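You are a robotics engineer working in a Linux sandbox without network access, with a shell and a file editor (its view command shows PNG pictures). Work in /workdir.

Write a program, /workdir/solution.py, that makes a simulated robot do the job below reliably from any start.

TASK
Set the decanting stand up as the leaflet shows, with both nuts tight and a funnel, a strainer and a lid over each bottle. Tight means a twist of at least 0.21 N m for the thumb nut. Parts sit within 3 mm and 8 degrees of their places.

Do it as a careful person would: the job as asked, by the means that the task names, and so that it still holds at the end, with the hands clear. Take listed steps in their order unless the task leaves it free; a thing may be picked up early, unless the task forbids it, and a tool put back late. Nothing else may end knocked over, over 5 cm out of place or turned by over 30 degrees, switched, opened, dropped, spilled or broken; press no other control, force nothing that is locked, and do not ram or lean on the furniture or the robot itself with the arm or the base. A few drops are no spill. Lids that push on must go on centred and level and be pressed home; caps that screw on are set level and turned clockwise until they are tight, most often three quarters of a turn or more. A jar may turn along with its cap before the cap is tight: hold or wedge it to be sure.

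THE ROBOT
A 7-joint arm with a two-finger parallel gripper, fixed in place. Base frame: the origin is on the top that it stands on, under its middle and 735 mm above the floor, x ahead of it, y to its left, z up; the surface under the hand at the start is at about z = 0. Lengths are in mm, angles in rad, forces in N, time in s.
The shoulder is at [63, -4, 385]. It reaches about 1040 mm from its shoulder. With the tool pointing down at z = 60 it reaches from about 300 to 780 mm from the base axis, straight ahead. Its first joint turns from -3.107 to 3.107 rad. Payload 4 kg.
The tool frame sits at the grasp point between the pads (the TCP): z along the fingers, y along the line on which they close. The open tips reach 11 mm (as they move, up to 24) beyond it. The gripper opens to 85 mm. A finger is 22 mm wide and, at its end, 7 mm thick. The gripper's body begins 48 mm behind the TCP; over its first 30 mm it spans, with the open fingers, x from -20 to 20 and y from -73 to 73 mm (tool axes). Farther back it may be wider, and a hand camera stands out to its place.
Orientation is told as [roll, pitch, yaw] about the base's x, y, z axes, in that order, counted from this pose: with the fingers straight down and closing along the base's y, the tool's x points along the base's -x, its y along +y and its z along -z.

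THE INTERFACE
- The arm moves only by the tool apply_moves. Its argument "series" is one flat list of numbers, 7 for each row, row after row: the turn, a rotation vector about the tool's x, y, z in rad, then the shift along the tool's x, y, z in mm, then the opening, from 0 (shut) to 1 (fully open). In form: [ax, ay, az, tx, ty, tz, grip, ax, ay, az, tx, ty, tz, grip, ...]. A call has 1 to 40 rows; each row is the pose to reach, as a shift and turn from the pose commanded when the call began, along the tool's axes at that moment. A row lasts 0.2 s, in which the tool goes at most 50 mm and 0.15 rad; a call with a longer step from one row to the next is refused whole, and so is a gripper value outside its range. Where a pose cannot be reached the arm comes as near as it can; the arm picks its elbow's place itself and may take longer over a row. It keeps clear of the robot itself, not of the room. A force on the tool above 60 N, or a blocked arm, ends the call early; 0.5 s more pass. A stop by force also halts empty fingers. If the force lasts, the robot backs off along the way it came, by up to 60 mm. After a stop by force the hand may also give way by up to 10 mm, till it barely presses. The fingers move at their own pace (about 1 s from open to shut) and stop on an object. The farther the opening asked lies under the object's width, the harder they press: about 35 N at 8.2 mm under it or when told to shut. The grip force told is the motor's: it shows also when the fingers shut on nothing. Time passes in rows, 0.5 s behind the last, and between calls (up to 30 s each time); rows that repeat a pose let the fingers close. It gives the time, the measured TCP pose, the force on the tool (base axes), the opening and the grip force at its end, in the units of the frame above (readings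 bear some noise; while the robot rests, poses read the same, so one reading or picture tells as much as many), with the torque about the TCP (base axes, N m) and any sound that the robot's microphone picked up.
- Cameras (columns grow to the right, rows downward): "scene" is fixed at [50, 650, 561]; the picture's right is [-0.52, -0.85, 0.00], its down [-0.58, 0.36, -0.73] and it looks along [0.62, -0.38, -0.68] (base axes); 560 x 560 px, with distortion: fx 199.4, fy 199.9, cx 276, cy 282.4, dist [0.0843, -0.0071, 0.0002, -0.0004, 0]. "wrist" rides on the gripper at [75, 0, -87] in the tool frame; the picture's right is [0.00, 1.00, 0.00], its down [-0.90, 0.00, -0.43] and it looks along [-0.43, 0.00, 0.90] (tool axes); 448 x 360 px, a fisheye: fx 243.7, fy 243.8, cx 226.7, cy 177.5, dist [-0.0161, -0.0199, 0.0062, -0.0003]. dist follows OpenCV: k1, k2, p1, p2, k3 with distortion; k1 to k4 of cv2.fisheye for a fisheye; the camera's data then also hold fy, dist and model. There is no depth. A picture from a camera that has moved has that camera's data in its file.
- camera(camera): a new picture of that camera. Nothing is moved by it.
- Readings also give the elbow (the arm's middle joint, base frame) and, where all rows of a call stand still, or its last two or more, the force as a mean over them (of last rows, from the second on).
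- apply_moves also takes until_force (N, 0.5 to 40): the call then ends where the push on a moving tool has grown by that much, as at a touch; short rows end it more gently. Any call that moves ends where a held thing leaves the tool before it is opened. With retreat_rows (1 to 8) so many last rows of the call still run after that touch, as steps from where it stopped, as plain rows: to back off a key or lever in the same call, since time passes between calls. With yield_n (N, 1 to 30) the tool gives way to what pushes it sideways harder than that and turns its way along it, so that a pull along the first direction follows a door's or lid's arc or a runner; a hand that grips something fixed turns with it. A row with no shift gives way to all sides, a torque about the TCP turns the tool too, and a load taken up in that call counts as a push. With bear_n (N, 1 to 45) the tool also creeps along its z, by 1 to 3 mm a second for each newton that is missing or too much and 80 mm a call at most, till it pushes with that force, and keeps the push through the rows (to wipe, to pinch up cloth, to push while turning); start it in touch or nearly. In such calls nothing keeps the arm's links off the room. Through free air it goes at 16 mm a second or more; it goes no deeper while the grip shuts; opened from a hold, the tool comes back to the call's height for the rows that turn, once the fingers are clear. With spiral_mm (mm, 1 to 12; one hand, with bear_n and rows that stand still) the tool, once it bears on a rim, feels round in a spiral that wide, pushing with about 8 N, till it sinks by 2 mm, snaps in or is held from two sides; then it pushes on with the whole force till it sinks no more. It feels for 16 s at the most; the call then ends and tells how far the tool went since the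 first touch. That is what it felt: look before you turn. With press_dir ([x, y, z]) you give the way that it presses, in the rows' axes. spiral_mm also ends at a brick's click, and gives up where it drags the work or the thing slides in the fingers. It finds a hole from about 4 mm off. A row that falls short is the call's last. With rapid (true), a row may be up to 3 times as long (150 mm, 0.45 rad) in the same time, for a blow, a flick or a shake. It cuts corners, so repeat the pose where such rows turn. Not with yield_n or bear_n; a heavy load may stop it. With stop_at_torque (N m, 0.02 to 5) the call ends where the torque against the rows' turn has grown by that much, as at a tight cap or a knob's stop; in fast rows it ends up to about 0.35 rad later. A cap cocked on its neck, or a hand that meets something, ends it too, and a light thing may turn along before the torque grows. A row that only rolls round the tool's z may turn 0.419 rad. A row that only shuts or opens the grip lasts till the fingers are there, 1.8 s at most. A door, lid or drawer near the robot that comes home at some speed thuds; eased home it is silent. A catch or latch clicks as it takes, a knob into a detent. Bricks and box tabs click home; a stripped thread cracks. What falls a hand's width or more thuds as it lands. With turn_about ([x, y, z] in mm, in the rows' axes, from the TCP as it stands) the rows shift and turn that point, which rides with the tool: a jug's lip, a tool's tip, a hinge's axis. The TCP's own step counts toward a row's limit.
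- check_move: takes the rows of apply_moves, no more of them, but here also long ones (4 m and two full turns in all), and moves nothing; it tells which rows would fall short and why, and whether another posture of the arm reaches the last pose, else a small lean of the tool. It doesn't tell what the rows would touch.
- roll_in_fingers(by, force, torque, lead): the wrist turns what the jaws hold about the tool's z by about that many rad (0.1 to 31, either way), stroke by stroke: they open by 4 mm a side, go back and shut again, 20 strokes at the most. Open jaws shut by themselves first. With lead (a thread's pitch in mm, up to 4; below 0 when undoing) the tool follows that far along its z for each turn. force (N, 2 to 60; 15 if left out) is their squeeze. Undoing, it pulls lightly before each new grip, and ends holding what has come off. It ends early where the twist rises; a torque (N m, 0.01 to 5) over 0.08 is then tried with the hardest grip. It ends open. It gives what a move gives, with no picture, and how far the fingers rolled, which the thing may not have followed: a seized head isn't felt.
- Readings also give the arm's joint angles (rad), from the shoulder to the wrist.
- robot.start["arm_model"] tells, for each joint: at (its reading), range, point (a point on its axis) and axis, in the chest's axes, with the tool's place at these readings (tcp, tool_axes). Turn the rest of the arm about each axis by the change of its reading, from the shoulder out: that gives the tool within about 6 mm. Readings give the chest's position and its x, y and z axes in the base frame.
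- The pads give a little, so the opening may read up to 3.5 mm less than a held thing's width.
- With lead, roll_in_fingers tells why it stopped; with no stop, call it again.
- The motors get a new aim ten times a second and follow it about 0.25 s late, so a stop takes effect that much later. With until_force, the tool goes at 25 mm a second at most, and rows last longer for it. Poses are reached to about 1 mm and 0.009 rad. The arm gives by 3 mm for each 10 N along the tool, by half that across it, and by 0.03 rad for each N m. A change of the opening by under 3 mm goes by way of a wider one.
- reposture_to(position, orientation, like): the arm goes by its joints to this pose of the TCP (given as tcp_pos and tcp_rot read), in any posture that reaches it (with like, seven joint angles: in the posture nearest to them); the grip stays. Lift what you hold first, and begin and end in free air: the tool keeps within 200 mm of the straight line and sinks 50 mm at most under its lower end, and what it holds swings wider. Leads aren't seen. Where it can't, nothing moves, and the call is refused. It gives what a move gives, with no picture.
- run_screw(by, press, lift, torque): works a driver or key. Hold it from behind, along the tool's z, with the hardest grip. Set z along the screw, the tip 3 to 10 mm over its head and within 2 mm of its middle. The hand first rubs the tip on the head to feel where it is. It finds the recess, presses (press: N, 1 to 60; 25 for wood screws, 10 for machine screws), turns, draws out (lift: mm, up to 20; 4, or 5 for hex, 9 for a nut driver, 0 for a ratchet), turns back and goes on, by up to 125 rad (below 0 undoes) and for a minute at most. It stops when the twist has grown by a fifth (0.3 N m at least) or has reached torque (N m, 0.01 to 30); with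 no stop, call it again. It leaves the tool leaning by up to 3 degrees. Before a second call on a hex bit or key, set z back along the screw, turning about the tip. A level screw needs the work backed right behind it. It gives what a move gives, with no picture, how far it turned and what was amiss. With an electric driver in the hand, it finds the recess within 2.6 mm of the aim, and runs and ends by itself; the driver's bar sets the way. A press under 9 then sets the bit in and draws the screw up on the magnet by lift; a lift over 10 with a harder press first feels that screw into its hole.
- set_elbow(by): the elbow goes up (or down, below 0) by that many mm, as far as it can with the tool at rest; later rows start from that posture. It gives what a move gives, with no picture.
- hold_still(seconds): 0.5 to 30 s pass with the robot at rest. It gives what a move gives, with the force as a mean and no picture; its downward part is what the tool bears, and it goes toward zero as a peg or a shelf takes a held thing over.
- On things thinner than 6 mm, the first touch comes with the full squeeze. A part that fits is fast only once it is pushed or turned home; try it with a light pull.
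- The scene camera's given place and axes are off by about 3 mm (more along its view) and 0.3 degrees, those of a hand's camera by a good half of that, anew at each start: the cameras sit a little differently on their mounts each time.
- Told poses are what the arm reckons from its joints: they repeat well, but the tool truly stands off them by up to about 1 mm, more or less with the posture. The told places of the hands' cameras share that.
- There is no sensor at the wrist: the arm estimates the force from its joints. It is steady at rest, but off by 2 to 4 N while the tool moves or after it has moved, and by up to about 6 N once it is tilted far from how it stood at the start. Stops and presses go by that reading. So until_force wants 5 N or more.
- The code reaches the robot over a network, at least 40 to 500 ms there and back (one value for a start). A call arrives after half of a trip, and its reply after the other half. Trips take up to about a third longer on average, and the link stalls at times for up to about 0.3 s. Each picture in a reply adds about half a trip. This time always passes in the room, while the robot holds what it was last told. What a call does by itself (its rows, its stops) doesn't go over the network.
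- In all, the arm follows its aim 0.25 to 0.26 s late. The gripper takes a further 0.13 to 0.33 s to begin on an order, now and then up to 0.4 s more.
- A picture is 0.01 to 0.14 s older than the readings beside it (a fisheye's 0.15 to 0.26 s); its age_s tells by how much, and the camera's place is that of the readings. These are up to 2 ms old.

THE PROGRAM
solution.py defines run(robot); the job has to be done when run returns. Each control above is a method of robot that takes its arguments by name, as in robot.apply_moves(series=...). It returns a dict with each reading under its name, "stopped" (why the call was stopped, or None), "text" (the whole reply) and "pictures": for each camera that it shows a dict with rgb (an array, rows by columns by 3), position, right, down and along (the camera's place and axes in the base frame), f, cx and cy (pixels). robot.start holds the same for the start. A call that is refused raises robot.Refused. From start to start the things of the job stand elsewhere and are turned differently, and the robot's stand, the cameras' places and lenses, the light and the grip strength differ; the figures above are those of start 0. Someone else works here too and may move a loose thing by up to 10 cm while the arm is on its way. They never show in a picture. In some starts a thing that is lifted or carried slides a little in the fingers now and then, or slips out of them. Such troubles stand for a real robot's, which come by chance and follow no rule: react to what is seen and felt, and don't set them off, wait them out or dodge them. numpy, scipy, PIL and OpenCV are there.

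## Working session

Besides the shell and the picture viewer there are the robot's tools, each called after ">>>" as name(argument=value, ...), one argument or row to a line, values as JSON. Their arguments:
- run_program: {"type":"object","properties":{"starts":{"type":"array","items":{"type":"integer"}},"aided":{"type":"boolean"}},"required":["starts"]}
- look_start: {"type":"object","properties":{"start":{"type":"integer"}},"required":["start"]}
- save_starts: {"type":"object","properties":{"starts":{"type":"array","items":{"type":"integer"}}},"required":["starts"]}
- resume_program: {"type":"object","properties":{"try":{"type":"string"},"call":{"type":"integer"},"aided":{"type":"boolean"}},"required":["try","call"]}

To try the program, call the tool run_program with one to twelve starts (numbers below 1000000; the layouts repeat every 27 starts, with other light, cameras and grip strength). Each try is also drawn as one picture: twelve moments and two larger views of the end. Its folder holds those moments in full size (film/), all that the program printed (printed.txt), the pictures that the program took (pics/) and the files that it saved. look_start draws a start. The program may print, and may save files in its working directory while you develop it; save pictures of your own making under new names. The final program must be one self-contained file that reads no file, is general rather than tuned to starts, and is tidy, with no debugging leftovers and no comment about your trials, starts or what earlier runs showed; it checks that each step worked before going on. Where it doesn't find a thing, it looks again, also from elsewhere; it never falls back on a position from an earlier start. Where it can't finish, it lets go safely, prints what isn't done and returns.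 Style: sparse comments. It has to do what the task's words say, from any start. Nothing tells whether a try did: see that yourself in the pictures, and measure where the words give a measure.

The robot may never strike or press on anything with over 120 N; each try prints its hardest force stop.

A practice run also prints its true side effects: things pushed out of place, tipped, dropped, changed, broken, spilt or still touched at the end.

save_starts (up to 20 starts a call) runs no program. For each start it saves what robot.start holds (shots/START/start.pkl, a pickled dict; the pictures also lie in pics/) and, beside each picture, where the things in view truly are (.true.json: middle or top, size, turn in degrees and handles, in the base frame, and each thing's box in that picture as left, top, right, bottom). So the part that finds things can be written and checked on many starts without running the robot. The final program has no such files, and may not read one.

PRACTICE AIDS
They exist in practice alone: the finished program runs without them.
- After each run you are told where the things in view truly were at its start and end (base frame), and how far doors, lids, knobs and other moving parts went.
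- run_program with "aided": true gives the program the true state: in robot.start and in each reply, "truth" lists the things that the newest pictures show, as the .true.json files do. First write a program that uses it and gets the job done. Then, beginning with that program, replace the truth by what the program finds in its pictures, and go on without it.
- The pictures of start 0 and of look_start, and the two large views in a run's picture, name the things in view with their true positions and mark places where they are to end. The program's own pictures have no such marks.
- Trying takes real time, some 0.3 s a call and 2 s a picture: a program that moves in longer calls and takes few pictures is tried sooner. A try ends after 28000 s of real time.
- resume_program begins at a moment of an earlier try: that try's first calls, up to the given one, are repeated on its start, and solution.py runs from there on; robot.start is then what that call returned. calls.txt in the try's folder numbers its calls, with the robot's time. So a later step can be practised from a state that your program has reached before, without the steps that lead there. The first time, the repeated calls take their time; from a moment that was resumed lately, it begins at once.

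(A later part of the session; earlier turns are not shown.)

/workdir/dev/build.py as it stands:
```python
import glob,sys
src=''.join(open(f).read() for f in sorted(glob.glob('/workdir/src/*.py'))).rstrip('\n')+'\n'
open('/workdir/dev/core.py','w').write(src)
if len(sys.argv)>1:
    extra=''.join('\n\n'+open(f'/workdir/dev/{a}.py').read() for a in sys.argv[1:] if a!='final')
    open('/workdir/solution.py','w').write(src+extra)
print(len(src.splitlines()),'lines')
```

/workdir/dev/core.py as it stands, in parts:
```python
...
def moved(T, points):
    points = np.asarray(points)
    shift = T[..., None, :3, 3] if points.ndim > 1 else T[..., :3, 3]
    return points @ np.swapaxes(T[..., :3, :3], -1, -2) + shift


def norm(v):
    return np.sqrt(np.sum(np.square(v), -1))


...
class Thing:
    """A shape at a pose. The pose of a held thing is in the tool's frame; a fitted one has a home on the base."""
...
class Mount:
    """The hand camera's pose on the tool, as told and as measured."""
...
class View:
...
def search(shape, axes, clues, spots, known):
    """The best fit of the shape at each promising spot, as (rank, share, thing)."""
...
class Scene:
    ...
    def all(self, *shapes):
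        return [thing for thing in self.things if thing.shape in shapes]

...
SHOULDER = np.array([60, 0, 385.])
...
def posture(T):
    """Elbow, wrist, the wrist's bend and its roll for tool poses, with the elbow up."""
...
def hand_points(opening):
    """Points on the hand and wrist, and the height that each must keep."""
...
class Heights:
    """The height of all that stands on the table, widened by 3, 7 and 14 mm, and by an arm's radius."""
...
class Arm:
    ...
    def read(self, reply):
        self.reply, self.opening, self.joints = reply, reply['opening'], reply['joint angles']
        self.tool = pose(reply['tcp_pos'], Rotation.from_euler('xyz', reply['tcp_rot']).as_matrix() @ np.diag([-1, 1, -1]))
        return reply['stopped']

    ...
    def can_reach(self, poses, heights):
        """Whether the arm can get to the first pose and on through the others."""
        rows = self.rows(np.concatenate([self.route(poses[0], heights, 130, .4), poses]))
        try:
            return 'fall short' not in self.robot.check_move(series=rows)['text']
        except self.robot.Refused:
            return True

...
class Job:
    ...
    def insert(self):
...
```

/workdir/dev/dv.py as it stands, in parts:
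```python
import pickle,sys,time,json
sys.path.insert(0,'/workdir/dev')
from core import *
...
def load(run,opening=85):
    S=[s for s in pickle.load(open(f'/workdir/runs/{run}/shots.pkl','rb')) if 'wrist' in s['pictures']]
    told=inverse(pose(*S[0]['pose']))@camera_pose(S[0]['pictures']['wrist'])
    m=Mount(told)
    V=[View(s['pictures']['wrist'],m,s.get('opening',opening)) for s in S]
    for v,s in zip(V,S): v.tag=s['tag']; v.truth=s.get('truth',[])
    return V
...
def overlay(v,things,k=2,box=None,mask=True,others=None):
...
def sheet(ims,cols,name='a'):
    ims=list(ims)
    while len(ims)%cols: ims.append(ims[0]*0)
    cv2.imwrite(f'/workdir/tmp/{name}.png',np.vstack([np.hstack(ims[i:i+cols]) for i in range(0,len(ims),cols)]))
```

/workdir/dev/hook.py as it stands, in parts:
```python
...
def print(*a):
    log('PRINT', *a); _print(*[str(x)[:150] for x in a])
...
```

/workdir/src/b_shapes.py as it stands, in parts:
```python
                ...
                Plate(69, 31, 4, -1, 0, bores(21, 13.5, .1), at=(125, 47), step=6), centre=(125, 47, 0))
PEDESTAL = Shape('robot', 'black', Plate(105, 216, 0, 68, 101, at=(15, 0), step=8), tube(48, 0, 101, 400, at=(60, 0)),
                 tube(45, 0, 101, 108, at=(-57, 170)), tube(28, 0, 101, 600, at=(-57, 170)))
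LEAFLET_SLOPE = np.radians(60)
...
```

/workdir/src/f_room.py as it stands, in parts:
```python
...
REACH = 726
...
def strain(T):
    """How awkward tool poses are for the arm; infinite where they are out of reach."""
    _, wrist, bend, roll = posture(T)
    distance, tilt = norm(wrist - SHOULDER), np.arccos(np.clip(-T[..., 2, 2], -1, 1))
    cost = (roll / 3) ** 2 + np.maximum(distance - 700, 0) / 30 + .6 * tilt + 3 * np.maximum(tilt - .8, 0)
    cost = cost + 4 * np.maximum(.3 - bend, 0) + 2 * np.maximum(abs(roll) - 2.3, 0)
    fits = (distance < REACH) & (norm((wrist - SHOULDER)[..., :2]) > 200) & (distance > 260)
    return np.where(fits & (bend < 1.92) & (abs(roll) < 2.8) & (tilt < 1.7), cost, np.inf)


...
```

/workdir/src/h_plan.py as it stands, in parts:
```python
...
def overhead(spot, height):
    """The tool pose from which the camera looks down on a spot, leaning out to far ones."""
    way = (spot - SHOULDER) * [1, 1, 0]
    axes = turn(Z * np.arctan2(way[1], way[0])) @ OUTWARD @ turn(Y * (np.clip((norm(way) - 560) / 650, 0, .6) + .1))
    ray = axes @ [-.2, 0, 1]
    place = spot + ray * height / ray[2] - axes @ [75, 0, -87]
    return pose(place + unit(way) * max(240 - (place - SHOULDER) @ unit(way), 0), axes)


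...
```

```bash
cd /workdir; cat > tmp/q1.py <<'E'
import sys,re; sys.path.insert(0,'/workdir/dev')
from dv import *
O=pickle.load(open('runs/012_start4/probe.pkl','rb')); H=Heights(Scene())
import collections
print(collections.Counter(re.sub(r'[-\d.]+','#',t)[:330] for _,t,_ in O).most_common(9))
def dist(T):
    pts,_=hand_points(55); P=moved(T,pts)
    d=norm(np.maximum(np.maximum([-90,-216,68]-P,P-[120,216,101]),0)); k=d.argmin()
    m=np.hypot(P[:,0]+57,P[:,1]-170)-28; m[P[:,2]<90]=999; j=m.argmin()
    return d[k],pts[k],m[j],pts[j]
rows=[]
for T,t,n in O:
    _,w,b,r=posture(T); dp,pp,dm,pm=dist(T)
    last=bool(re.search(rf'\b{n}\b',t.split('would fall short')[0])) if 'fall short' in t else False
    rows.append(('fall short' in t,last,dp,dm,norm((w-SHOULDER)[:2]),np.arctan2(w[1],w[0]-60),r,T[:3,3],pp,pm,t,n))
bad=[r for r in rows if r[0]]; ok=[r for r in rows if not r[0]]
print(len(bad),len(ok))
print('OK closest plate',[(round(r[2]),tuple(r[8].round().astype(int).tolist())) for r in sorted(ok,key=lambda r:r[2])[:14]])
print('OK closest mast',[(round(r[3]),tuple(r[9].round().astype(int).tolist())) for r in sorted(ok,key=lambda r:r[3])[:10]])
print('OK least radius',[round(r[4]) for r in sorted(ok,key=lambda r:r[4])[:10]])
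for r in sorted(bad,key=lambda r:-min(r[2],r[3]))[:45]: print(f'plate {r[2]:.0f} {r[8].round()} mast {r[3]:.0f} {r[9].round()} rad {r[4]:.0f} az {r[5]:.2f} roll {r[6]:.1f} {r[7].round()} n{r[11]}',re.sub(r'\s+',' ',r[10])[:0])
E
python3 tmp/q1.py
```

```text
[('every row is in reach', 296), ('would fall short: row #, #, # (row #: joint # at its end (# is at the shoulder); short by # mm and # rad; no clear posture reaches the last pose from here; it does with the tool turned by [#, #, #] rad about the base axes)', 7), ('would fall short: row # (row #: joint # at its end (# is at the shoulder); short by # mm and # rad; no clear posture reaches the last pose from here; it does with the tool turned by [#, #, #] rad about the base axes)', 5), ('would fall short: row #, #, #, #, # (row #: joint # at its end (# is at the shoulder); short by # mm and # rad; no clear posture reaches the last pose from here; it does with the tool turned by [#, #, #] rad about the base axes)', 5), ("would fall short: row #, # (row #: the arm would meet the robot's body; short by # mm and # rad; another posture of the arm reaches the last pose)", 2), ('would fall short: row #, # (row #: joint # at its end (# is at the shoulder); short by # mm and # rad; no clear posture reaches the last pose from here; it does with the tool turned by [#, #, #] rad about the base axes)', 2), ("would fall short: row #, #, #, # (row #: the arm would meet the robot's body; short by # mm and # rad; another posture of the arm reaches the last pose)", 2), ("would fall short: row #, #, # (row #: the arm would meet the robot's body; short by # mm and # rad; another posture of the arm reaches the last pose)", 2), ("would fall short: row #, #, #, #, # (row #: the arm would meet the robot's body; short by # mm and # rad; another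 posture of the arm reaches the last pose)", 2)]
34 296
OK closest plate [(1, (19, 73, -74)), (1, (-58, 19, -80)), (2, (-11, 41, 13)), (8, (-19, 73, -48)), (8, (71, 16, -80)), (10, (11, 41, 13)), (12, (-58, 19, -80)), (13, (-6, -73, -87)), (14, (-58, 0, -80)), (14, (-58, 6, -80)), (14, (-14, 60, -18)), (14, (104, -16, -87)), (14, (11, -41, 1)), (15, (19, -73, -48))]
OK closest mast [(5, (-58, -19, -80)), (11, (-58, -19, -80)), (13, (90, -48, -138)), (16, (19, 73, -48)), (19, (-19, 73, -100)), (19, (-58, 19, -120)), (20, (-58, 19, -80)), (21, (19, 73, -100)), (21, (90, -48, -138)), (23, (19, 73, -48))]
OK least radius [197, 199, 202, 206, 210, 218, 219, 219, 227, 230]
plate 195 [ 14.  60. -18.] mast 122 [  90.   48. -200.] rad 427 az 1.97 roll -2.9 [-45. 439. 200.] n7 
plate 107 [-11.  34.  20.] mast 200 [-58.  19. -80.] rad 174 az 0.41 roll -0.8 [221.  96. 200.] n7 
plate 97 [11. 34. 20.] mast 185 [ 19.  73. -48.] rad 173 az 0.10 roll -2.0 [205.  69. 200.] n11 
plate 87 [-11.  34.  20.] mast 143 [ -28.   42. -360.] rad 196 az 0.99 roll -2.2 [186.  94. 200.] n8 
plate 84 [11. 34. 20.] mast 88 [  90.   48. -200.] rad 260 az 1.43 roll 2.6 [178. 254. 200.] n10 
plate 78 [104. -16. -80.] mast 165 [104.   3. -80.] rad 207 az 0.54 roll 2.2 [239. 147. 100.] n7 
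plate 78 [104. -10. -80.] mast 166 [  90.   48. -138.] rad 218 az 0.62 roll 2.6 [237. 159. 100.] n13 
plate 73 [104. -16. -80.] mast 90 [104.  10. -80.] rad 446 az 1.84 roll 2.6 [-14. 374.  25.] n13 
plate 72 [ 11. -34.  20.] mast 71 [ 104.  -16. -140.] rad 165 az 1.03 roll 2.6 [142. 226. 200.] n7 
plate 70 [ 14. -60. -18.] mast 168 [  90.  -48. -138.] rad 218 az 0.58 roll 1.5 [236. 164. 100.] n6 
plate 75 [11. 34. 20.] mast 65 [   6.   73. -100.] rad 170 az 1.37 roll -2.8 [111. 221. 200.] n9 
plate 74 [ 11. -34.  20.] mast 61 [  19.  -46. -360.] rad 175 az 1.40 roll 0.3 [139. 144. 200.] n4 
plate 75 [-11.  34.  20.] mast 49 [-19. -73. -48.] rad 161 az 1.25 roll 0.6 [ 90. 201. 200.] n4 
plate 48 [-19. -73. -87.] mast 201 [ -19.  -73. -100.] rad 190 az 0.53 roll 0.7 [250. 121.  25.] n7 
plate 48 [ 19. -73. -48.] mast 144 [  90.  -48. -200.] rad 163 az 0.65 roll 1.5 [230. 128. 100.] n5 
plate 48 [ -19.  -73. -100.] mast 154 [ -35.  -35. -360.] rad 180 az 0.83 roll -0.0 [243. 120.  25.] n7 
plate 46 [ 19.  73. -48.] mast 46 [ -10.   49. -360.] rad 252 az 1.59 roll -1.9 [118. 332. 100.] n8 
plate 76 [-11. -34.  20.] mast 43 [ 19. -73. -68.] rad 170 az 1.34 roll 1.1 [ 79. 224. 200.] n5 
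plate 39 [-11.  34.  20.] mast 146 [-58.   0. -80.] rad 194 az 0.88 roll -1.1 [171. 170. 100.] n6 
plate 38 [-58.  19. -80.] mast 196 [ -49.   10. -360.] rad 164 az 0.50 roll -0.9 [223.  74.  25.] n9 
plate 77 [ 11. -34.  20.] mast 34 [-58.  -6. -80.] rad 178 az 2.86 roll 1.3 [-118.   71.  200.] n10 
plate 32 [ 19. -73. -48.] mast 188 [ 19. -73. -68.] rad 189 az 0.32 roll 1.1 [224. 127.  25.] n8 
plate 31 [-19.  73. -80.] mast 196 [ -42.   28. -360.] rad 164 az 0.49 roll -1.3 [224.  60.  25.] n10 
plate 86 [-11. -34.  20.] mast 30 [-19. -73. -48.] rad 289 az 2.76 roll 2.4 [-145.   75.  200.] n12 
plate 90 [ 11. -34.  20.] mast 30 [  83.  -48. -138.] rad 347 az 2.32 roll 2.3 [-151.  253.  200.] n11 
plate 77 [ 11. -34.  20.] mast 26 [-58.  13. -80.] rad 143 az 1.45 roll -1.6 [ 44. 144. 200.] n7 
plate 78 [-11. -34.  20.] mast 25 [ 19. -73. -74.] rad 138 az 1.49 roll 0.2 [ 71. 167. 200.] n4 
plate 90 [ 11. -34.  20.] mast 24 [ 13. -73. -48.] rad 269 az 2.82 roll 2.4 [-158.  108.  200.] n13 
plate 20 [ -19.  -73. -100.] mast 156 [  -0.  -50. -360.] rad 225 az 1.00 roll 0.5 [213. 271.  25.] n4 
plate 80 [-11.  34.  20.] mast 15 [-19.  73. -48.] rad 199 az 2.76 roll 0.2 [-119.   71.  200.] n7 
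plate 14 [-58. -19. -80.] mast 161 [-58. -19. -80.] rad 221 az 0.69 roll -0.5 [167. 100.  25.] n7 
plate 3 [-11.  41.  -3.] mast 11 [ -19.   73. -100.] rad 183 az 2.68 roll 0.1 [-111.   63.  100.] n14 
plate 1 [-11.  41.  13.] mast 121 [-19.  73. -48.] rad 244 az 1.05 roll -2.7 [164. 153. 100.] n9 
plate 0 [104. -16. -80.] mast 38 [  19.   73. -100.] rad 281 az 1.74 roll -2.8 [ 12. 291.  25.] n10 
```

```bash
cd /workdir; cat >> tmp/q1.py <<'E'
print('-----')
for r in sorted(bad,key=lambda r:-r[4]): 
    _,w,b,_=posture([o[0] for o in O if (o[0][:3,3]==r[7]).all()][0])
    print(f'rad {r[4]:.0f} D{norm(w-SHOULDER):.0f} b{b:.2f} roll {r[6]:.1f} n{r[11]}',re.sub(r'\s+',' ',r[10])[18:].replace(' (1 is at the shoulder)','').replace('no clear posture reaches the last pose from here','NOPOST')[:110])
print([round(norm(posture(o[0])[1]-SHOULDER)) for o in sorted([o for o in O if 'fall' not in o[1]],key=lambda o:norm(posture(o[0])[1]-SHOULDER))[:8]])
d=pickle.load(open('/workdir/shots/4/start.pkl','rb')); print(d['arm_model']['range'])
E
python3 tmp/q1.py | sed -n '/-----/,$p'
```

```text
-----
rad 446 D450 b0.54 roll 2.6 n13 row 9, 10, 11, 12, 13 (row 9: the arm would meet the robot's body; short by 2.0 mm and 0.698 rad; another post
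rad 427 D443 b0.67 roll -2.9 n7 row 7 (row 7: the arm would meet the robot's body; short by 44.0 mm and 0.0 rad; another posture of the arm re
rad 347 D368 b0.65 roll 2.3 n11 row 9, 10, 11 (row 9: the arm would meet the robot's body; short by 9.0 mm and 1.623 rad; another posture of t
rad 289 D312 b0.71 roll 2.4 n12 row 9, 10, 11, 12 (row 9: the arm would meet the robot's body; short by 23.0 mm and 2.339 rad; another posture
rad 281 D286 b0.20 roll -2.8 n10 row 6, 7 (row 6: the arm would meet the robot's body; short by 10.0 mm and 0.14 rad; another posture of the ar
rad 269 D295 b0.57 roll 2.4 n13 row 9, 10, 11, 12, 13 (row 9: the arm would meet the robot's body; short by 17.0 mm and 2.094 rad; another pos
rad 260 D284 b0.47 roll 2.6 n10 row 8, 9, 10 (row 8: the arm would meet the robot's body; short by 0.0 mm and 0.14 rad; another posture of the
rad 252 D252 b0.39 roll -1.9 n8 row 5, 6, 7, 8 (row 5: the arm would meet the robot's body; short by 3.0 mm and 0.052 rad; another posture of 
rad 244 D245 b0.16 roll -2.7 n9 row 9 (row 9: the arm would meet the robot's body; short by 9.0 mm and 0.0 rad; NOPOST; it does with the tool 
rad 225 D234 b0.72 roll 0.5 n4 row 2, 3, 4 (row 2: joint 4 at its end; short by 22.0 mm and 0.035 rad; another posture of the arm reaches the
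rad 221 D229 b0.20 roll -0.5 n7 row 3, 4, 5, 6, 7 (row 3: joint 4 at its end; short by 8.0 mm and 0.035 rad; NOPOST; it does with the tool tur
rad 218 D219 b0.23 roll 1.5 n6 row 4, 5, 6 (row 4: joint 4 at its end; short by 9.0 mm and 0.052 rad; NOPOST; it does with the tool turned by
rad 218 D219 b0.20 roll 2.6 n13 row 13 (row 13: joint 4 at its end; short by 56.0 mm and 0.0 rad; NOPOST; it does with the tool turned by [-0.
rad 207 D208 b0.27 roll 2.2 n7 row 5, 6, 7 (row 5: joint 4 at its end; short by 22.0 mm and 0.175 rad; NOPOST; it does with the tool turned b
rad 199 D235 b0.42 roll 0.2 n7 row 5, 7 (row 5: the arm would meet the robot's body; short by 87.0 mm and 0.262 rad; another posture of the a
rad 196 D228 b0.54 roll -2.2 n8 row 8 (row 8: joint 4, 7 at its end; short by 10.0 mm and 0.0 rad; NOPOST; it does with the tool turned by [-0
rad 194 D195 b0.25 roll -1.1 n6 row 4, 5, 6 (row 4: joint 4 at its end; short by 34.0 mm and 0.192 rad; NOPOST; it does with the tool turned b
rad 190 D198 b0.70 roll 0.7 n7 row 3, 4, 5, 6, 7 (row 3: joint 4 at its end; short by 43.0 mm and 0.035 rad; NOPOST; it does with the tool tu
rad 189 D198 b0.67 roll 1.1 n8 row 4, 5, 6, 7, 8 (row 4: joint 4 at its end; short by 36.0 mm and 0.087 rad; NOPOST; it does with the tool tu
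rad 183 D184 b0.27 roll 0.1 n14 row 7, 8, 9, 10, 11, 12, 13, 14 (row 7: the arm would meet the robot's body; short by 110.0 mm and 0.332 rad; 
rad 180 D189 b0.79 roll -0.0 n7 row 3, 4, 5, 6, 7 (row 3: joint 4 at its end; short by 57.0 mm and 0.14 rad; NOPOST; it does with the tool tur
rad 178 D217 b0.34 roll 1.3 n10 row 7, 8, 10 (row 7: the arm would meet the robot's body; short by 33.0 mm and 0.175 rad; NOPOST; it does with
rad 175 D211 b0.44 roll 0.3 n4 row 4 (row 4: joint 4 at its end; short by 44.0 mm and 0.0 rad; NOPOST; it does with the tool turned by [-0.10
rad 174 D213 b0.34 roll -0.8 n7 row 7 (row 7: joint 4 at its end; short by 44.0 mm and 0.0 rad; NOPOST; it does with the tool turned by [-0.26
rad 173 D210 b0.45 roll -2.0 n11 row 9, 10, 11 (row 9: joint 4 at its end; short by 11.0 mm and 2.164 rad; NOPOST; it does with the tool turned
rad 170 D208 b0.16 roll -2.8 n9 row 9 (row 9: joint 4 at its end; short by 53.0 mm and 0.0 rad; NOPOST; it does with the tool turned by [-0.15
rad 170 D207 b0.19 roll 1.1 n5 row 5 (row 5: joint 4 at its end; short by 51.0 mm and 0.0 rad; NOPOST; it does with the tool turned by [-0.12
rad 165 D200 b0.16 roll 2.6 n7 row 5, 7 (row 5: joint 4 at its end; short by 3.0 mm and 0.035 rad; NOPOST; it does with the tool turned by [-
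rad 164 D172 b0.81 roll -0.9 n9 row 5, 6, 7, 8, 9 (row 5: joint 4 at its end; short by 61.0 mm and 0.349 rad; NOPOST; it does with the tool tu
rad 164 D172 b0.81 roll -1.3 n10 row 5, 6, 7, 8, 9, 10 (row 5: joint 4 at its end; short by 11.0 mm and 0.052 rad; NOPOST; it does with the too
rad 163 D164 b0.55 roll 1.5 n5 row 3, 4, 5 (row 3: joint 4 at its end; short by 64.0 mm and 0.227 rad; NOPOST; it does with the tool turned b
rad 161 D201 b0.24 roll 0.6 n4 row 2, 4 (row 2: joint 4 at its end; short by 3.0 mm and 0.0 rad; NOPOST; it does with the tool turned by [-0.
rad 143 D189 b0.36 roll -1.6 n7 row 5, 6, 7 (row 5: joint 4 at its end; short by 10.0 mm and 0.052 rad; NOPOST; it does with the tool turned b
rad 138 D185 b0.24 roll 0.2 n4 row 2, 3, 4 (row 2: joint 4 at its end; short by 18.0 mm and 0.035 rad; NOPOST; it does with the tool turned b
[232, 232, 234, 235, 238, 238, 238, 240]
[[-3.05433, 3.05433], [-2.19911, 2.19911], [-3.05433, 3.05433], [0.03491, 2.53073], [-3.05433, 3.05433], [-2.04204, 2.04204], [-3.05433, 3.05433]]
```

```bash
cd /workdir; python3 - <<'E'
def sub(f,a,b,n=1):
    s=open(f).read(); assert a in s,(f,a); open(f,'w').write(s.replace(a,b) if n==0 else s.replace(a,b,n))
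f='/workdir/src/f_room.py'
sub(f,"""    fits = (distance < REACH) & (norm((wrist - SHOULDER)[..., :2]) > 200) & (distance > 260)
""","""    cost = cost + np.maximum(270 - distance, 0) / 30 + 2 * (norm(wrist[..., :2] - MAST) < wrist[..., 2] / 3)
    fits = (distance < REACH) & (norm((wrist - SHOULDER)[..., :2]) > 195) & (distance > 238)
""")
sub('/workdir/src/b_shapes.py',"at=(-57, 170))","at=MAST)",0)
sub('/workdir/src/b_shapes.py',"PEDESTAL = ","MAST = (-57, 170)\nPEDESTAL = ")
sub('/workdir/src/h_plan.py',"max(240 - (place","max(310 - (place")
E
python3 dev/build.py hook
```

```text
1494 lines
```

>>> run_program(
  starts=[4],
  aided=true,
)

```text
start 4: the program ran to its end; ended at 744 s after 504 calls; force stops 0; side effects: none; picture: runs/013_start4/film.png
truly, at the start (base frame, mm): steel stand base middle [284.0, 297.0, 70.0], turned -3.0 degrees; bottle nest middle [80.0, 252.0, 16.0], turned 0.0 degrees; funnel bar middle [35.0, 335.0, 21.0], turned 0.0 degrees; spacer sleeve middle [110.0, 412.0, 59.0], turned 0.0 degrees; open frosted bottle middle [646.0, 231.0, 48.0], turned 48.0 degrees; cup funnel middle [551.0, 597.0, 31.0], turned 157.0 degrees; strainer cup middle [727.0, 215.0, 15.0], turned 86.0 degrees; dust lid middle [266.0, 407.0, 11.0], turned 106.0 degrees; spacer sleeve middle [50.0, 412.0, 59.0], turned 0.0 degrees; open frosted bottle middle [606.0, 376.0, 48.0], turned -71.0 degrees; cup funnel middle [542.0, 248.0, 39.0], turned 21.0 degrees; strainer cup middle [661.0, 138.0, 15.0], turned -2.0 degrees; dust lid middle [349.0, 175.0, 11.0], turned -85.0 degrees; thumb nut middle [254.0, 203.0, 7.0], turned -93.0 degrees; thumb nut middle [-59.0, 496.0, 7.0], turned 99.0 degrees; second decanting stand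 parts board middle [545.0, 330.0, 25.0], turned 0.0 degrees
truly, at the end (base frame, mm): steel stand base middle [284.0, 298.0, 70.0], turned -3.0 degrees; bottle nest middle [283.0, 299.0, 18.0], turned -3.0 degrees; funnel bar middle [35.0, 335.0, 21.0], turned 0.0 degrees; spacer sleeve middle [110.0, 412.0, 59.0], turned 0.0 degrees; open frosted bottle middle [362.0, 402.0, 40.0], turned 68.0 degrees; cup funnel middle [551.0, 597.0, 31.0], turned 157.0 degrees; strainer cup middle [727.0, 215.0, 15.0], turned 86.0 degrees; dust lid middle [266.0, 407.0, 11.0], turned 106.0 degrees; spacer sleeve middle [50.0, 412.0, 59.0], turned 0.0 degrees; open frosted bottle middle [314.0, 297.0, 54.0], turned -72.0 degrees; cup funnel middle [542.0, 248.0, 39.0], turned 21.0 degrees; strainer cup middle [661.0, 138.0, 15.0], turned -2.0 degrees; dust lid middle [349.0, 175.0, 11.0], turned -85.0 degrees; thumb nut middle [254.0, 203.0, 7.0], turned -93.0 degrees; thumb nut middle [-59.0, 496.0, 7.0], turned 99.0 degrees; decanting stand leaflet middle [239.0, 574.0, 133.0], turned 0.0 degrees
Setback: the nest slipped out of the fingers
Setback: the bottle does not go in
Setback: the bottle does not go in
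Setback: the bottle does not go in
Setback: the bottle does not go in
Setback: the bottle does not go in
Setback: the bottle does not go in
Stopped, as the bottle does not go in. Not done: bottle, sleeve, sleeve, bar, nut, nut, funnel, funnel, strainer, strainer, lid, lid
```

```bash
cd /workdir; cut -c1-330 runs/013_start4/log.txt | head -150
```

```text
[  69 c31 t47] survey [v0 v1 v2..] -> None leaflet@[362.2 503.4  45.9]T61 board@[544.5 332.   24.4] board@[ 32.1 331.4  12.3] nest@[ 78.9 253.7  16. ] lid@[348.7 177.2  11. ] lid@[265.7 409.1  11. ] nut@[-60.1 497.7   7. ] nut@[253.4 205.3   7. ] bar@[ 33.9 336.9  21. ] sleeve@[ 49.1 414.   59. ] sleeve@[109.3 414.   59. ] funne
[  93 c38 t87] set_elbow None [290.0, 260.2, 149.1] F [-2.0, 1.2, -0.7]
[  99 c41 t94] survey  -> None leaflet@[362.2 503.4  45.9]T61 board@[546.6 330.1  24.6] board@[ 32.1 331.4  12.3] nest@[ 78.8 251.6  16. ] lid@[349.2 174.   11. ] lid@[266.6 407.3  11. ] nut@[-60.1 497.7   7. ] nut@[253.6 202.3   7. ] bar@[ 33.9 335.   21. ] sleeve@[ 48.6 412.4  59. ] sleeve@[109.3 414.   59. ] funnel@[551.4 600
[ 107 c45 t103] measure nest@[ 78.8 251.6  16. ] [v19 v20] -> True nest@[ 79.2 252.   16.3] 0.87
[ 119 c56 t118] apply_moves stopped in row 5: the held thing left the tool; the commanded pose is now the measured one [79.3, 251.5, 64.5] F [-0.8, -1.1, -1.2]
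[ 119 c56 t120] take nest@[ 79.2 252.   16.3] [v19 v20] [[[284.2 297.2  10. ]t0 0]] SETBACK the nest slipped out of the fingers
[ 119 c56 t120] install nest SETBACK the nest slipped out of the fingers
[ 119 c56 t120] PRINT Setback: the nest slipped out of the fingers
[ 119 c56 t120] lose nest@[ 0.   0.  22.9] [ 79.3 251.5  64.5] -> None 
[ 121 c57 t122] recover  -> None 
[ 134 c65 t133] measure nest@[ 77.9 252.1  16.6] [v24 v25] -> True nest@[ 77.6 252.1  16.6] 0.82
[ 147 c73 t146] take nest@[ 77.6 252.1  16.6] [v24 v25] [[[284.2 297.2  10. ]t0 0]] -> True tool [ 78.2 253.6  64.5]t8 o42.0 lean9 q[1.473, 0.778, -0.054, 2.353, 0.332, 0.164, -0.258]
[ 153 c76 t151] weigh_up v27 -> None [ 2.   0.1 30.3]t9 0.78
[ 153 c76 t151] track_stand [v27] -> 0.64 [284.3 296.8   0.9] -2.9
[ 153 c76 t151] align [ 0.  0. 10.]t0 -> [284.3 299.4  40.3]t9 [284.6 298.2  72.4]t9
[ 160 c81 t156] apply_moves stopped in row 11: the force on the tool changed by as much as was asked; the commanded pose now lies on the row's line, as far along as the tool got [284.5, 299.4, 41.8] F [-1.1, 0.8, 0.1]
[ 162 c82 t159] apply_moves stopped in row 4: the force on the tool changed by as much as was asked; the commanded pose now lies on the row's line, as far along as the tool got [284.6, 299.5, 42.0] F [-0.4, 0.7, 1.5]
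[ 162 c82 t160] lower [284.3 299.4  40.3]t9 4 -> 1.69 err [0.3 0.1 1.7] F[-0.4, 0.7, 1.5]
[ 168 c86 t165] check nest@[284.2 296.8  18. ] [v28] -> None nest@[283.7 295.8  18.4] 0.79
[ 168 c86 t165] install nest -> nest@[283.7 295.8  18.4] 
[ 174 c90 t171] measure bottle@[610.6 377.6  48. ] [v29 v30] -> True bottle@[605.8 375.1  48.3] 0.66
[ 184 c98 t183] take bottle@[605.8 375.1  48.3] [v29 v30] [[[252.8 297.4  13. ]t0 0] [[314.7 294.2  13. ]t0 0]] -> True tool [605.5 375.   93.7]t0 o27.6 lean0 q[0.602, 1.155, -0.002, 0.916, 0.007, 1.065, -0.079]
[ 191 c101 t188] weigh_up v32 -> None [-0.8  0.4 59.1]t0 0.62
[ 191 c101 t188] track_stand [v32] -> 0.82 [283.3 296.9   0.7] -2.7
[ 191 c101 t188] align [31.  0. 13.]t0 -> [314.1 295.8  72.1]t0 [313.6 295.3 113.7]t0
[ 199 c106 t193] apply_moves stopped in row 10: the force on the tool changed by as much as was asked; the commanded pose now lies on the row's line, as far along as the tool got [314.5, 295.6, 82.1] F [-0.6, 0.2, -0.1]
[ 202 c107 t196] apply_moves stopped in row 10: the force on the tool changed by as much as was asked; the commanded pose now lies on the row's line, as far along as the tool got [314.3, 296.2, 72.4] F [-0.8, 0.5, 1.0]
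[ 202 c107 t198] lower [314.1 295.8  72.1]t0 13 -> 0.35 err [0.2 0.4 0.3] F[-0.8, 0.5, 1.0]
[ 208 c111 t203] check bottle@[313.3 294.9  53. ] [v33] -> None bottle@[312.  295.7  53.1] 0.63
[ 208 c111 t203] install bottle -> bottle@[312.  295.7  53.1] 
[ 214 c115 t209] measure bottle@[647.9 230.7  48. ] [v34 v35] -> True bottle@[645.2 230.   48.4] 0.69
[ 228 c127 t225] take bottle@[645.2 230.   48.4] [v34 v35] [[[251.4 297.9  13. ]t0 0]] -> True tool [644.9 230.3  92.9]t0 o28.3 lean0 q[0.375, 1.08, 0.01, 1.103, -0.014, 0.958, -0.014]
[ 235 c130 t231] weigh_up v37 -> None [ 0.1  0.1 58.2]t0 0.66
[ 235 c130 t231] track_stand [v37] -> 0.69 [284.3 297.1   0.4] -2.9
[ 235 c130 t231] align [-31.   0.  13.]t0 -> [252.7 299.3  71.2]t0 [251.  296.2 111.5]t0
[ 240 c133 t234] apply_moves stopped in row 9: the force on the tool changed by as much as was asked; the commanded pose now lies on the row's line, as far along as the tool got [252.8, 299.2, 82.3] F [-2.3, -1.1, 1.3]
[ 242 c134 t237] apply_moves stopped in row 4: the force on the tool changed by as much as was asked; the commanded pose now lies on the row's line, as far along as the tool got [252.8, 299.2, 82.2] F [-2.3, 0.1, -0.5]
[ 242 c134 t238] lower [252.7 299.3  71.2]t0 13 -> 11.04 err [ 0.1 -0.1 11. ] F[-2.3, 0.1, -0.5]
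[ 245 c136 t240] weigh_up v38 -> None [ 0.3  0.5 57.8]t0 0.70
[ 245 c136 t240] track_stand [v38] -> 0.76 [284.2 297.2   0.3] -2.8
[ 245 c136 t240] align [-31.   0.  13.]t0 -> [252.2 299.6  70.8]t0 [252.6 299.4 112.5]t0
[ 252 c141 t244] apply_moves stopped in row 8: the force on the tool changed by as much as was asked; the commanded pose now lies on the row's line, as far along as the tool got [252.9, 299.6, 82.4] F [-1.6, -0.1, 0.2]
[ 253 c142 t247] apply_moves stopped in row 4: the force on the tool changed by as much as was asked; the commanded pose now lies on the row's line, as far along as the tool got [252.5, 299.1, 82.2] F [-1.0, -0.1, 0.4]
[ 253 c142 t248] lower [252.2 299.6  70.8]t0 13 -> 11.44 err [ 0.3 -0.5 11.4] F[-1.0, -0.1, 0.4]
[ 257 c144 t250] weigh_up v39 -> None [ 0.4  0.6 57.5]t0 0.66
[ 257 c144 t250] track_stand [v39] -> 0.77 [284.2 296.9   0.2] -2.8
[ 257 c144 t250] align [-31.   0.  13.]t0 -> [252.1 299.3  70.5]t0 [251.3 299.7 112.1]t0
[ 261 c146 t251] apply_moves stopped in row 8: the force on the tool changed by as much as was asked; the commanded pose now lies on the row's line, as far along as the tool got [252.5, 298.7, 83.2] F [-1.0, -0.7, -1.4]
[ 265 c147 t253] apply_moves stopped in row 10: the force on the tool changed by as much as was asked; the commanded pose now lies on the row's line, as far along as the tool got [252.3, 298.8, 73.2] F [-0.3, -0.6, 0.6]
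[ 267 c148 t256] apply_moves stopped in row 3: the force on the tool changed by as much as was asked; the commanded pose now lies on the row's line, as far along as the tool got [252.3, 299.0, 73.2] F [0.4, -2.5, 2.0]
[ 267 c148 t257] lower [252.1 299.3  70.5]t0 13 -> 2.70 err [ 0.2 -0.3  2.7] F[0.4, -2.5, 2.0]
[ 270 c150 t259] weigh_up v40 -> None [ 0.3  0.7 57.4]t0 0.65
[ 270 c150 t259] track_stand [v40] -> 0.74 [284.2 296.9   0. ] -2.8
[ 270 c150 t259] align [-31.   0.  13.]t0 -> [252.1 299.4  70.4]t0 [251.5 301.  111.1]t1
[ 279 c155 t264] apply_moves stopped in row 14: the force on the tool changed by as much as was asked; the commanded pose now lies on the row's line, as far along as the tool got [252.2, 299.0, 73.4] F [-2.3, -0.4, -0.1]
[ 281 c156 t267] apply_moves stopped in row 4: the force on the tool changed by as much as was asked; the commanded pose now lies on the row's line, as far along as the tool got [252.4, 298.7, 73.5] F [0.1, -2.1, -0.1]
[ 281 c156 t269] lower [252.1 299.4  70.4]t0 13 -> 3.12 err [ 0.3 -0.7  3.1] F[0.1, -2.1, -0.1]
[ 284 c158 t270] weigh_up v41 -> None [ 0.3  0.7 57.3]t1 0.66
[ 285 c158 t270] track_stand [v41] -> 0.76 [284.4 297.1   0. ] -2.8
[ 285 c158 t270] align [-31.   0.  13.]t0 -> [252.  299.6  70.3]t1 [251.5 300.4 110.9]t1
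[ 293 c163 t275] apply_moves stopped in row 7: the force on the tool changed by as much as was asked; the commanded pose now lies on the row's line, as far along as the tool got [252.1, 299.5, 84.3] F [-1.3, -0.2, -0.8]
[ 295 c164 t277] apply_moves stopped in row 5: the force on the tool changed by as much as was asked; the commanded pose now lies on the row's line, as far along as the tool got [252.4, 299.0, 83.8] F [-0.1, -1.2, 0.3]
[ 295 c164 t279] lower [252.  299.6  70.3]t1 13 -> 13.53 err [ 0.4 -0.6 13.5] F[-0.1, -1.2, 0.3]
[ 297 c165 t280] install bottle SETBACK the bottle does not go in
[ 297 c165 t280] PRINT Setback: the bottle does not go in
[ 299 c166 t280] weigh_up v42 -> None [ 0.3  0.8 57.2]t1 0.66
[ 305 c169 t284] weigh_up v43 -> None [-1.5 -0.2 57.1]t2 0.67
[ 309 c171 t286] apply_moves stopped in row 9: the force on the tool changed by as much as was asked; the commanded pose now lies on the row's line, as far along as the tool got [360.2, 400.1, 59.7] F [-0.1, 0.9, 0.0]
[ 312 c174 t293] set_aside  -> None 
[ 312 c175 t294] recover  -> None 
[ 318 c179 t298] measure bottle@[360. 400.  40.] [v44 v45] -> True bottle@[361.3 401.9  40.2] 0.60
[ 327 c187 t310] take bottle@[361.3 401.9  40.2] [v44 v45] [[[252.7 299.6  13. ]t0 0]] -> True tool [361.2 401.8  85.2]t0 o27.3 lean0 q[0.846, 0.887, -0.129, 1.655, 0.176, 0.613, -0.145]
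[ 334 c190 t313] weigh_up v47 -> None [-0.1  0.3 58.4]t0 0.66
[ 334 c190 t313] track_stand [v47] -> 0.78 [284.4 296.9  -0. ] -2.8
[ 334 c190 t313] align [-31.   0.  13.]t0 -> [252.7 299.7  71.4]t0 [252.3 300.1 112.6]t0
[ 344 c195 t318] apply_moves stopped in row 8: the force on the tool changed by as much as was asked; the commanded pose now lies on the row's line, as far along as the tool got [252.9, 299.0, 83.7] F [0.2, -1.9, 0.3]
[ 348 c196 t320] apply_moves stopped in row 8: the force on the tool changed by as much as was asked; the commanded pose now lies on the row's line, as far along as the tool got [252.6, 299.3, 73.8] F [-0.4, -0.6, 2.2]
[ 350 c197 t322] apply_moves stopped in row 4: the force on the tool changed by as much as was asked; the commanded pose now lies on the row's line, as far along as the tool got [252.9, 299.7, 73.9] F [-1.0, -1.4, 0.9]
[ 350 c197 t324] lower [252.7 299.7  71.4]t0 13 -> 2.55 err [ 0.2 -0.   2.5] F[-1.0, -1.4, 0.9]
[ 354 c199 t325] weigh_up v48 -> None [ 0.1  0.5 58. ]t0 0.68
[ 354 c199 t325] track_stand [v48] -> 0.74 [284.1 296.8  -0.1] -2.8
[ 354 c199 t325] align [-31.   0.  13.]t0 -> [252.2 299.   71. ]t0 [252.4 300.4 112.1]t1
[ 364 c204 t330] apply_moves stopped in row 13: the force on the tool changed by as much as was asked; the commanded pose now lies on the row's line, as far along as the tool got [253.0, 298.9, 74.0] F [-0.4, -0.5, 0.1]
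[ 366 c205 t334] apply_moves stopped in row 3: the force on the tool changed by as much as was asked; the commanded pose now lies on the row's line, as far along as the tool got [252.8, 299.0, 73.9] F [-0.3, -2.0, -0.2]
[ 366 c205 t335] lower [252.2 299.   71. ]t0 13 -> 2.88 err [ 0.6 -0.   2.9] F[-0.3, -2.0, -0.2]
[ 369 c207 t336] weigh_up v49 -> None [ 0.1  0.6 57.8]t0 0.67
[ 370 c207 t336] track_stand [v49] -> 0.76 [284.1 297.3  -0.1] -2.8
[ 370 c207 t336] align [-31.   0.  13.]t0 -> [252.  299.7  70.8]t0 [250.8 299.6 111.8]t0
[ 380 c212 t341] apply_moves stopped in row 14: the force on the tool changed by as much as was asked; the commanded pose now lies on the row's line, as far along as the tool got [252.4, 299.1, 73.9] F [-0.3, 0.0, -0.3]
[ 383 c213 t345] apply_moves stopped in row 4: the force on the tool changed by as much as was asked; the commanded pose now lies on the row's line, as far along as the tool got [252.4, 299.4, 73.8] F [2.6, -1.3, -0.6]
[ 383 c213 t346] lower [252.  299.7  70.8]t0 13 -> 2.98 err [ 0.4 -0.3  3. ] F[2.6, -1.3, -0.6]
[ 386 c215 t348] weigh_up v50 -> None [ 0.3  0.6 57.7]t0 0.67
[ 386 c215 t348] track_stand [v50] -> 0.77 [284.1 297.3  -0.1] -2.8
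[ 386 c215 t348] align [-31.   0.  13.]t0 -> [252.  299.6  70.7]t0 [251.4 300.3 111.9]t1
[ 396 c220 t352] apply_moves stopped in row 8: the force on the tool changed by as much as was asked; the commanded pose now lies on the row's line, as far along as the tool got [252.2, 299.4, 84.2] F [0.0, -0.7, 1.0]
[ 398 c221 t355] apply_moves stopped in row 4: the force on the tool changed by as much as was asked; the commanded pose now lies on the row's line, as far along as the tool got [252.0, 299.7, 84.4] F [1.0, -0.5, 1.3]
[ 398 c221 t356] lower [252.  299.6  70.7]t0 13 -> 13.73 err [ 0.   0.1 13.7] F[1.0, -0.5, 1.3]
[ 401 c223 t357] weigh_up v51 -> None [ 0.2  0.6 57.6]t0 0.67
[ 401 c223 t357] track_stand [v51] -> 0.77 [284.1 297.1  -0.1] -2.8
[ 401 c223 t357] align [-31.   0.  13.]t0 -> [251.9 299.3  70.6]t0 [251.2 300.1 110.8]t0
[ 411 c228 t362] apply_moves stopped in row 14: the force on the tool changed by as much as was asked; the commanded pose now lies on the row's line, as far along as the tool got [252.4, 298.7, 73.8] F [-0.8, -0.7, 0.6]
[ 414 c229 t366] apply_moves stopped in row 3: the force on the tool changed by as much as was asked; the commanded pose now lies on the row's line, as far along as the tool got [252.1, 298.9, 73.8] F [0.2, 0.1, 0.5]
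[ 414 c229 t367] lower [251.9 299.3  70.6]t0 13 -> 3.21 err [ 0.2 -0.4  3.2] F[0.2, 0.1, 0.5]
[ 416 c230 t368] install bottle SETBACK the bottle does not go in
[ 416 c230 t368] PRINT Setback: the bottle does not go in
[ 417 c231 t368] weigh_up v52 -> None [ 0.2  0.6 57.5]t0 0.68
[ 423 c234 t372] weigh_up v53 -> None [-1.7 -0.1 57.6]t2 0.68
[ 427 c236 t374] apply_moves stopped in row 10: the force on the tool changed by as much as was asked; the commanded pose now lies on the row's line, as far along as the tool got [360.3, 400.9, 60.4] F [-0.8, -0.2, 0.6]
[ 430 c239 t381] set_aside  -> None 
[ 430 c240 t382] recover  -> None 
[ 435 c244 t386] measure bottle@[360. 400.  40.] [v54 v55] -> True bottle@[361.2 401.5  40.1] 0.60
[ 447 c253 t399] take bottle@[361.2 401.5  40.1] [v54 v55] [[[252.3 299.3  13. ]t0 0]] -> True tool [359.9 402.1  85. ]t0 o27.6 lean0 q[0.855, 0.887, -0.113, 1.653, 0.148, 0.616, -0.173]
[ 453 c256 t402] weigh_up v57 -> None [ 0.9  0.4 58.5]t0 0.64
[ 453 c256 t402] track_stand [v57] -> 0.79 [284.2 297.3  -0.1] -2.8
[ 453 c256 t402] align [-31.   0.  13.]t0 -> [251.8 299.6  71.5]t0 [252.5 298.  112.7]t0
[ 465 c261 t407] apply_moves stopped in row 14: the force on the tool changed by as much as was asked; the commanded pose now lies on the row's line, as far along as the tool got [252.0, 299.3, 74.0] F [0.1, 0.2, 1.0]
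[ 468 c262 t410] apply_moves stopped in row 3: the force on the tool changed by as much as was asked; the commanded pose now lies on the row's line, as far along as the tool got [252.1, 299.2, 73.9] F [-0.5, 0.3, -0.6]
[ 468 c262 t412] lower [251.8 299.6  71.5]t0 13 -> 2.43 err [ 0.3 -0.4  2.4] F[-0.5, 0.3, -0.6]
[ 472 c264 t413] weigh_up v58 -> None [ 1.1  0.6 58.2]t0 0.65
[ 472 c264 t413] track_stand [v58] -> 0.78 [284.1 297.2  -0.1] -2.8
[ 472 c264 t413] align [-31.   0.  13.]t0 -> [251.5 299.5  71.2]t0 [251.5 300.4 112.9]t1
[ 480 c269 t418] apply_moves stopped in row 7: the force on the tool changed by as much as was asked; the commanded pose now lies on the row's line, as far along as the tool got [252.0, 299.2, 84.3] F [-0.6, -1.2, -1.9]
[ 485 c270 t420] apply_moves stopped in row 9: the force on the tool changed by as much as was asked; the commanded pose now lies on the row's line, as far along as the tool got [251.6, 299.5, 73.8] F [-0.1, -0.1, 0.6]
[ 489 c271 t422] apply_moves stopped in row 3: the force on the tool changed by as much as was asked; the commanded pose now lies on the row's line, as far along as the tool got [251.6, 299.1, 73.8] F [0.8, -2.3, 0.2]
[ 489 c271 t424] lower [251.5 299.5  71.2]t0 13 -> 2.61 err [ 0.1 -0.4  2.6] F[0.8, -2.3, 0.2]
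[ 493 c273 t425] weigh_up v59 -> None [ 1.2  0.6 58. ]t0 0.67
[ 493 c273 t425] track_stand [v59] -> 0.78 [283.8 297.1  -0.2] -2.8
[ 493 c273 t425] align [-31.   0.  13.]t0 -> [251.1 299.1  71. ]t0 [251.5 300.  112.3]t1
[ 505 c278 t430] apply_moves stopped in row 7: the force on the tool changed by as much as was asked; the commanded pose now lies on the row's line, as far along as the tool got [251.4, 299.1, 84.1] F [-0.3, -0.8, -0.3]
[ 510 c279 t432] apply_moves stopped in row 10: the force on the tool changed by as much as was asked; the commanded pose now lies on the row's line, as far along as the tool got [251.4, 298.4, 74.0] F [1.0, -1.6, 1.1]
[ 513 c280 t435] apply_moves stopped in row 5: the force on the tool changed by as much as was asked; the commanded pose now lies on the row's line, as far along as the tool got [251.1, 298.9, 73.8] F [2.6, -1.9, 0.7]
[ 513 c280 t437] lower [251.1 299.1  71. ]t0 13 -> 2.82 err [-0.  -0.2  2.8] F[2.6, -1.9, 0.7]
[ 517 c282 t438] weigh_up v60 -> None [ 1.3  0.7 57.8]t0 0.67
[ 517 c282 t438] track_stand [v60] -> 0.79 [284.  297.4  -0.3] -2.9
[ 517 c282 t438] align [-31.   0.  13.]t0 -> [251.1 299.5  70.8]t0 [250.6 299.7 111.7]t1
[ 526 c287 t443] apply_moves stopped in row 7: the force on the tool changed by as much as was asked; the commanded pose now lies on the row's line, as far along as the tool got [251.8, 299.2, 84.4] F [-0.8, -0.1, 0.6]
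[ 531 c288 t445] apply_moves stopped in row 10: the force on the tool changed by as much as was asked; the commanded pose now lies on the row's line, as far along as the tool got [251.3, 299.1, 74.0] F [1.7, 0.1, 0.2]
[ 534 c289 t448] apply_moves stopped in row 4: the force on the tool changed by as much as was asked; the commanded pose now lies on the row's line, as far along as the tool got [251.1, 299.3, 74.0] F [1.2, -0.9, 0.9]
[ 534 c289 t449] lower [251.1 299.5  70.8]t0 13 -> 3.22 err [-0.  -0.2  3.2] F[1.2, -0.9, 0.9]
[ 538 c291 t450] weigh_up v61 -> None [ 1.4  0.7 57.7]t0 0.67
[ 538 c291 t450] track_stand [v61] -> 0.78 [284.1 297.3  -0.3] -2.9
[ 538 c291 t450] align [-31.   0.  13.]t0 -> [251.  299.3  70.7]t0 [251.1 300.3 112.2]t1
[ 547 c296 t455] apply_moves stopped in row 7: the force on the tool changed by as much as was asked; the commanded pose now lies on the row's line, as far along as the tool got [251.8, 299.2, 84.4] F [0.3, -1.2, -1.2]
[ 549 c297 t457] apply_moves stopped in row 4: the force on the tool changed by as much as was asked; the commanded pose now lies on the row's line, as far along as the tool got [251.4, 299.1, 84.4] F [0.0, -0.4, 0.3]
[ 549 c297 t459] lower [251.  299.3  70.7]t0 13 -> 13.73 err [ 0.4 -0.2 13.7] F[0.0, -0.4, 0.3]
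[ 551 c298 t460] install bottle SETBACK the bottle does not go in
[ 551 c298 t460] PRINT Setback: the bottle does not go in
[ 553 c299 t460] weigh_up v62 -> None [ 1.4  0.7 57.6]t0 0.67
[ 558 c302 t464] weigh_up v63 -> None [-0.7 -0.3 57.8]t1 0.69
[ 563 c304 t465] apply_moves stopped in row 11: the force on the tool changed by as much as was asked; the commanded pose now lies on the row's line, as far along as the tool got [359.8, 399.5, 60.2] F [-1.0, 0.0, -0.4]
```

```bash
cd /workdir; cat >> dev/dv.py <<'E'
def shot(run,n,after=1):
    """view n of a run, and the scene as it was when view n+after was taken"""
    import glob
    d=pickle.load(open(glob.glob(f'/workdir/runs/{run}*')[0]+f'/v/{n}.pkl','rb'))
    try: e=pickle.load(open(glob.glob(f'/workdir/runs/{run}*')[0]+f'/v/{n+after}.pkl','rb'))
    except Exception: e=d
    m=Mount(d['told']); m.T=e['mount']; v=View(d['pic'],m,d['opening']); v.truth=d['truth'] or []; v.n=n; v.call=d['call']
    S=Scene(); S.bench=e['bench']; S.things=[Thing(getattr(core,a),T,h,home) for a,T,h,home in e['things']]
    return v,S
def held(S): return next((t for t in S.things if t.held),None)
E
cat > tmp/ov.py <<'E'
import sys; sys.path.insert(0,'/workdir/dev')
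from dv import *
run=sys.argv[1]; idx=eval(sys.argv[2]); k=float(sys.argv[3]); cols=int(sys.argv[4]); box=eval(sys.argv[5]) if len(sys.argv)>5 else (0,0,448,360); after=int(sys.argv[6]) if len(sys.argv)>6 else 1
ims=[]
for n in idx:
    v,S=shot(run,abs(n),after); im=overlay(v,S.things[1:] if n>=0 else [],k,None,False,S.things); im=im[int(box[1]*k):int(box[3]*k),int(box[0]*k):int(box[2]*k)].copy()
    cv2.putText(im,str(abs(n)),(4,16),0,.5,(0,255,255),1); ims.append(im)
sheet(ims,cols)
E
python3 tmp/ov.py 013_start4 '[-38,38,-43,43]' 4 4 '(175,70,270,290)'
```

```text
(no output)
```

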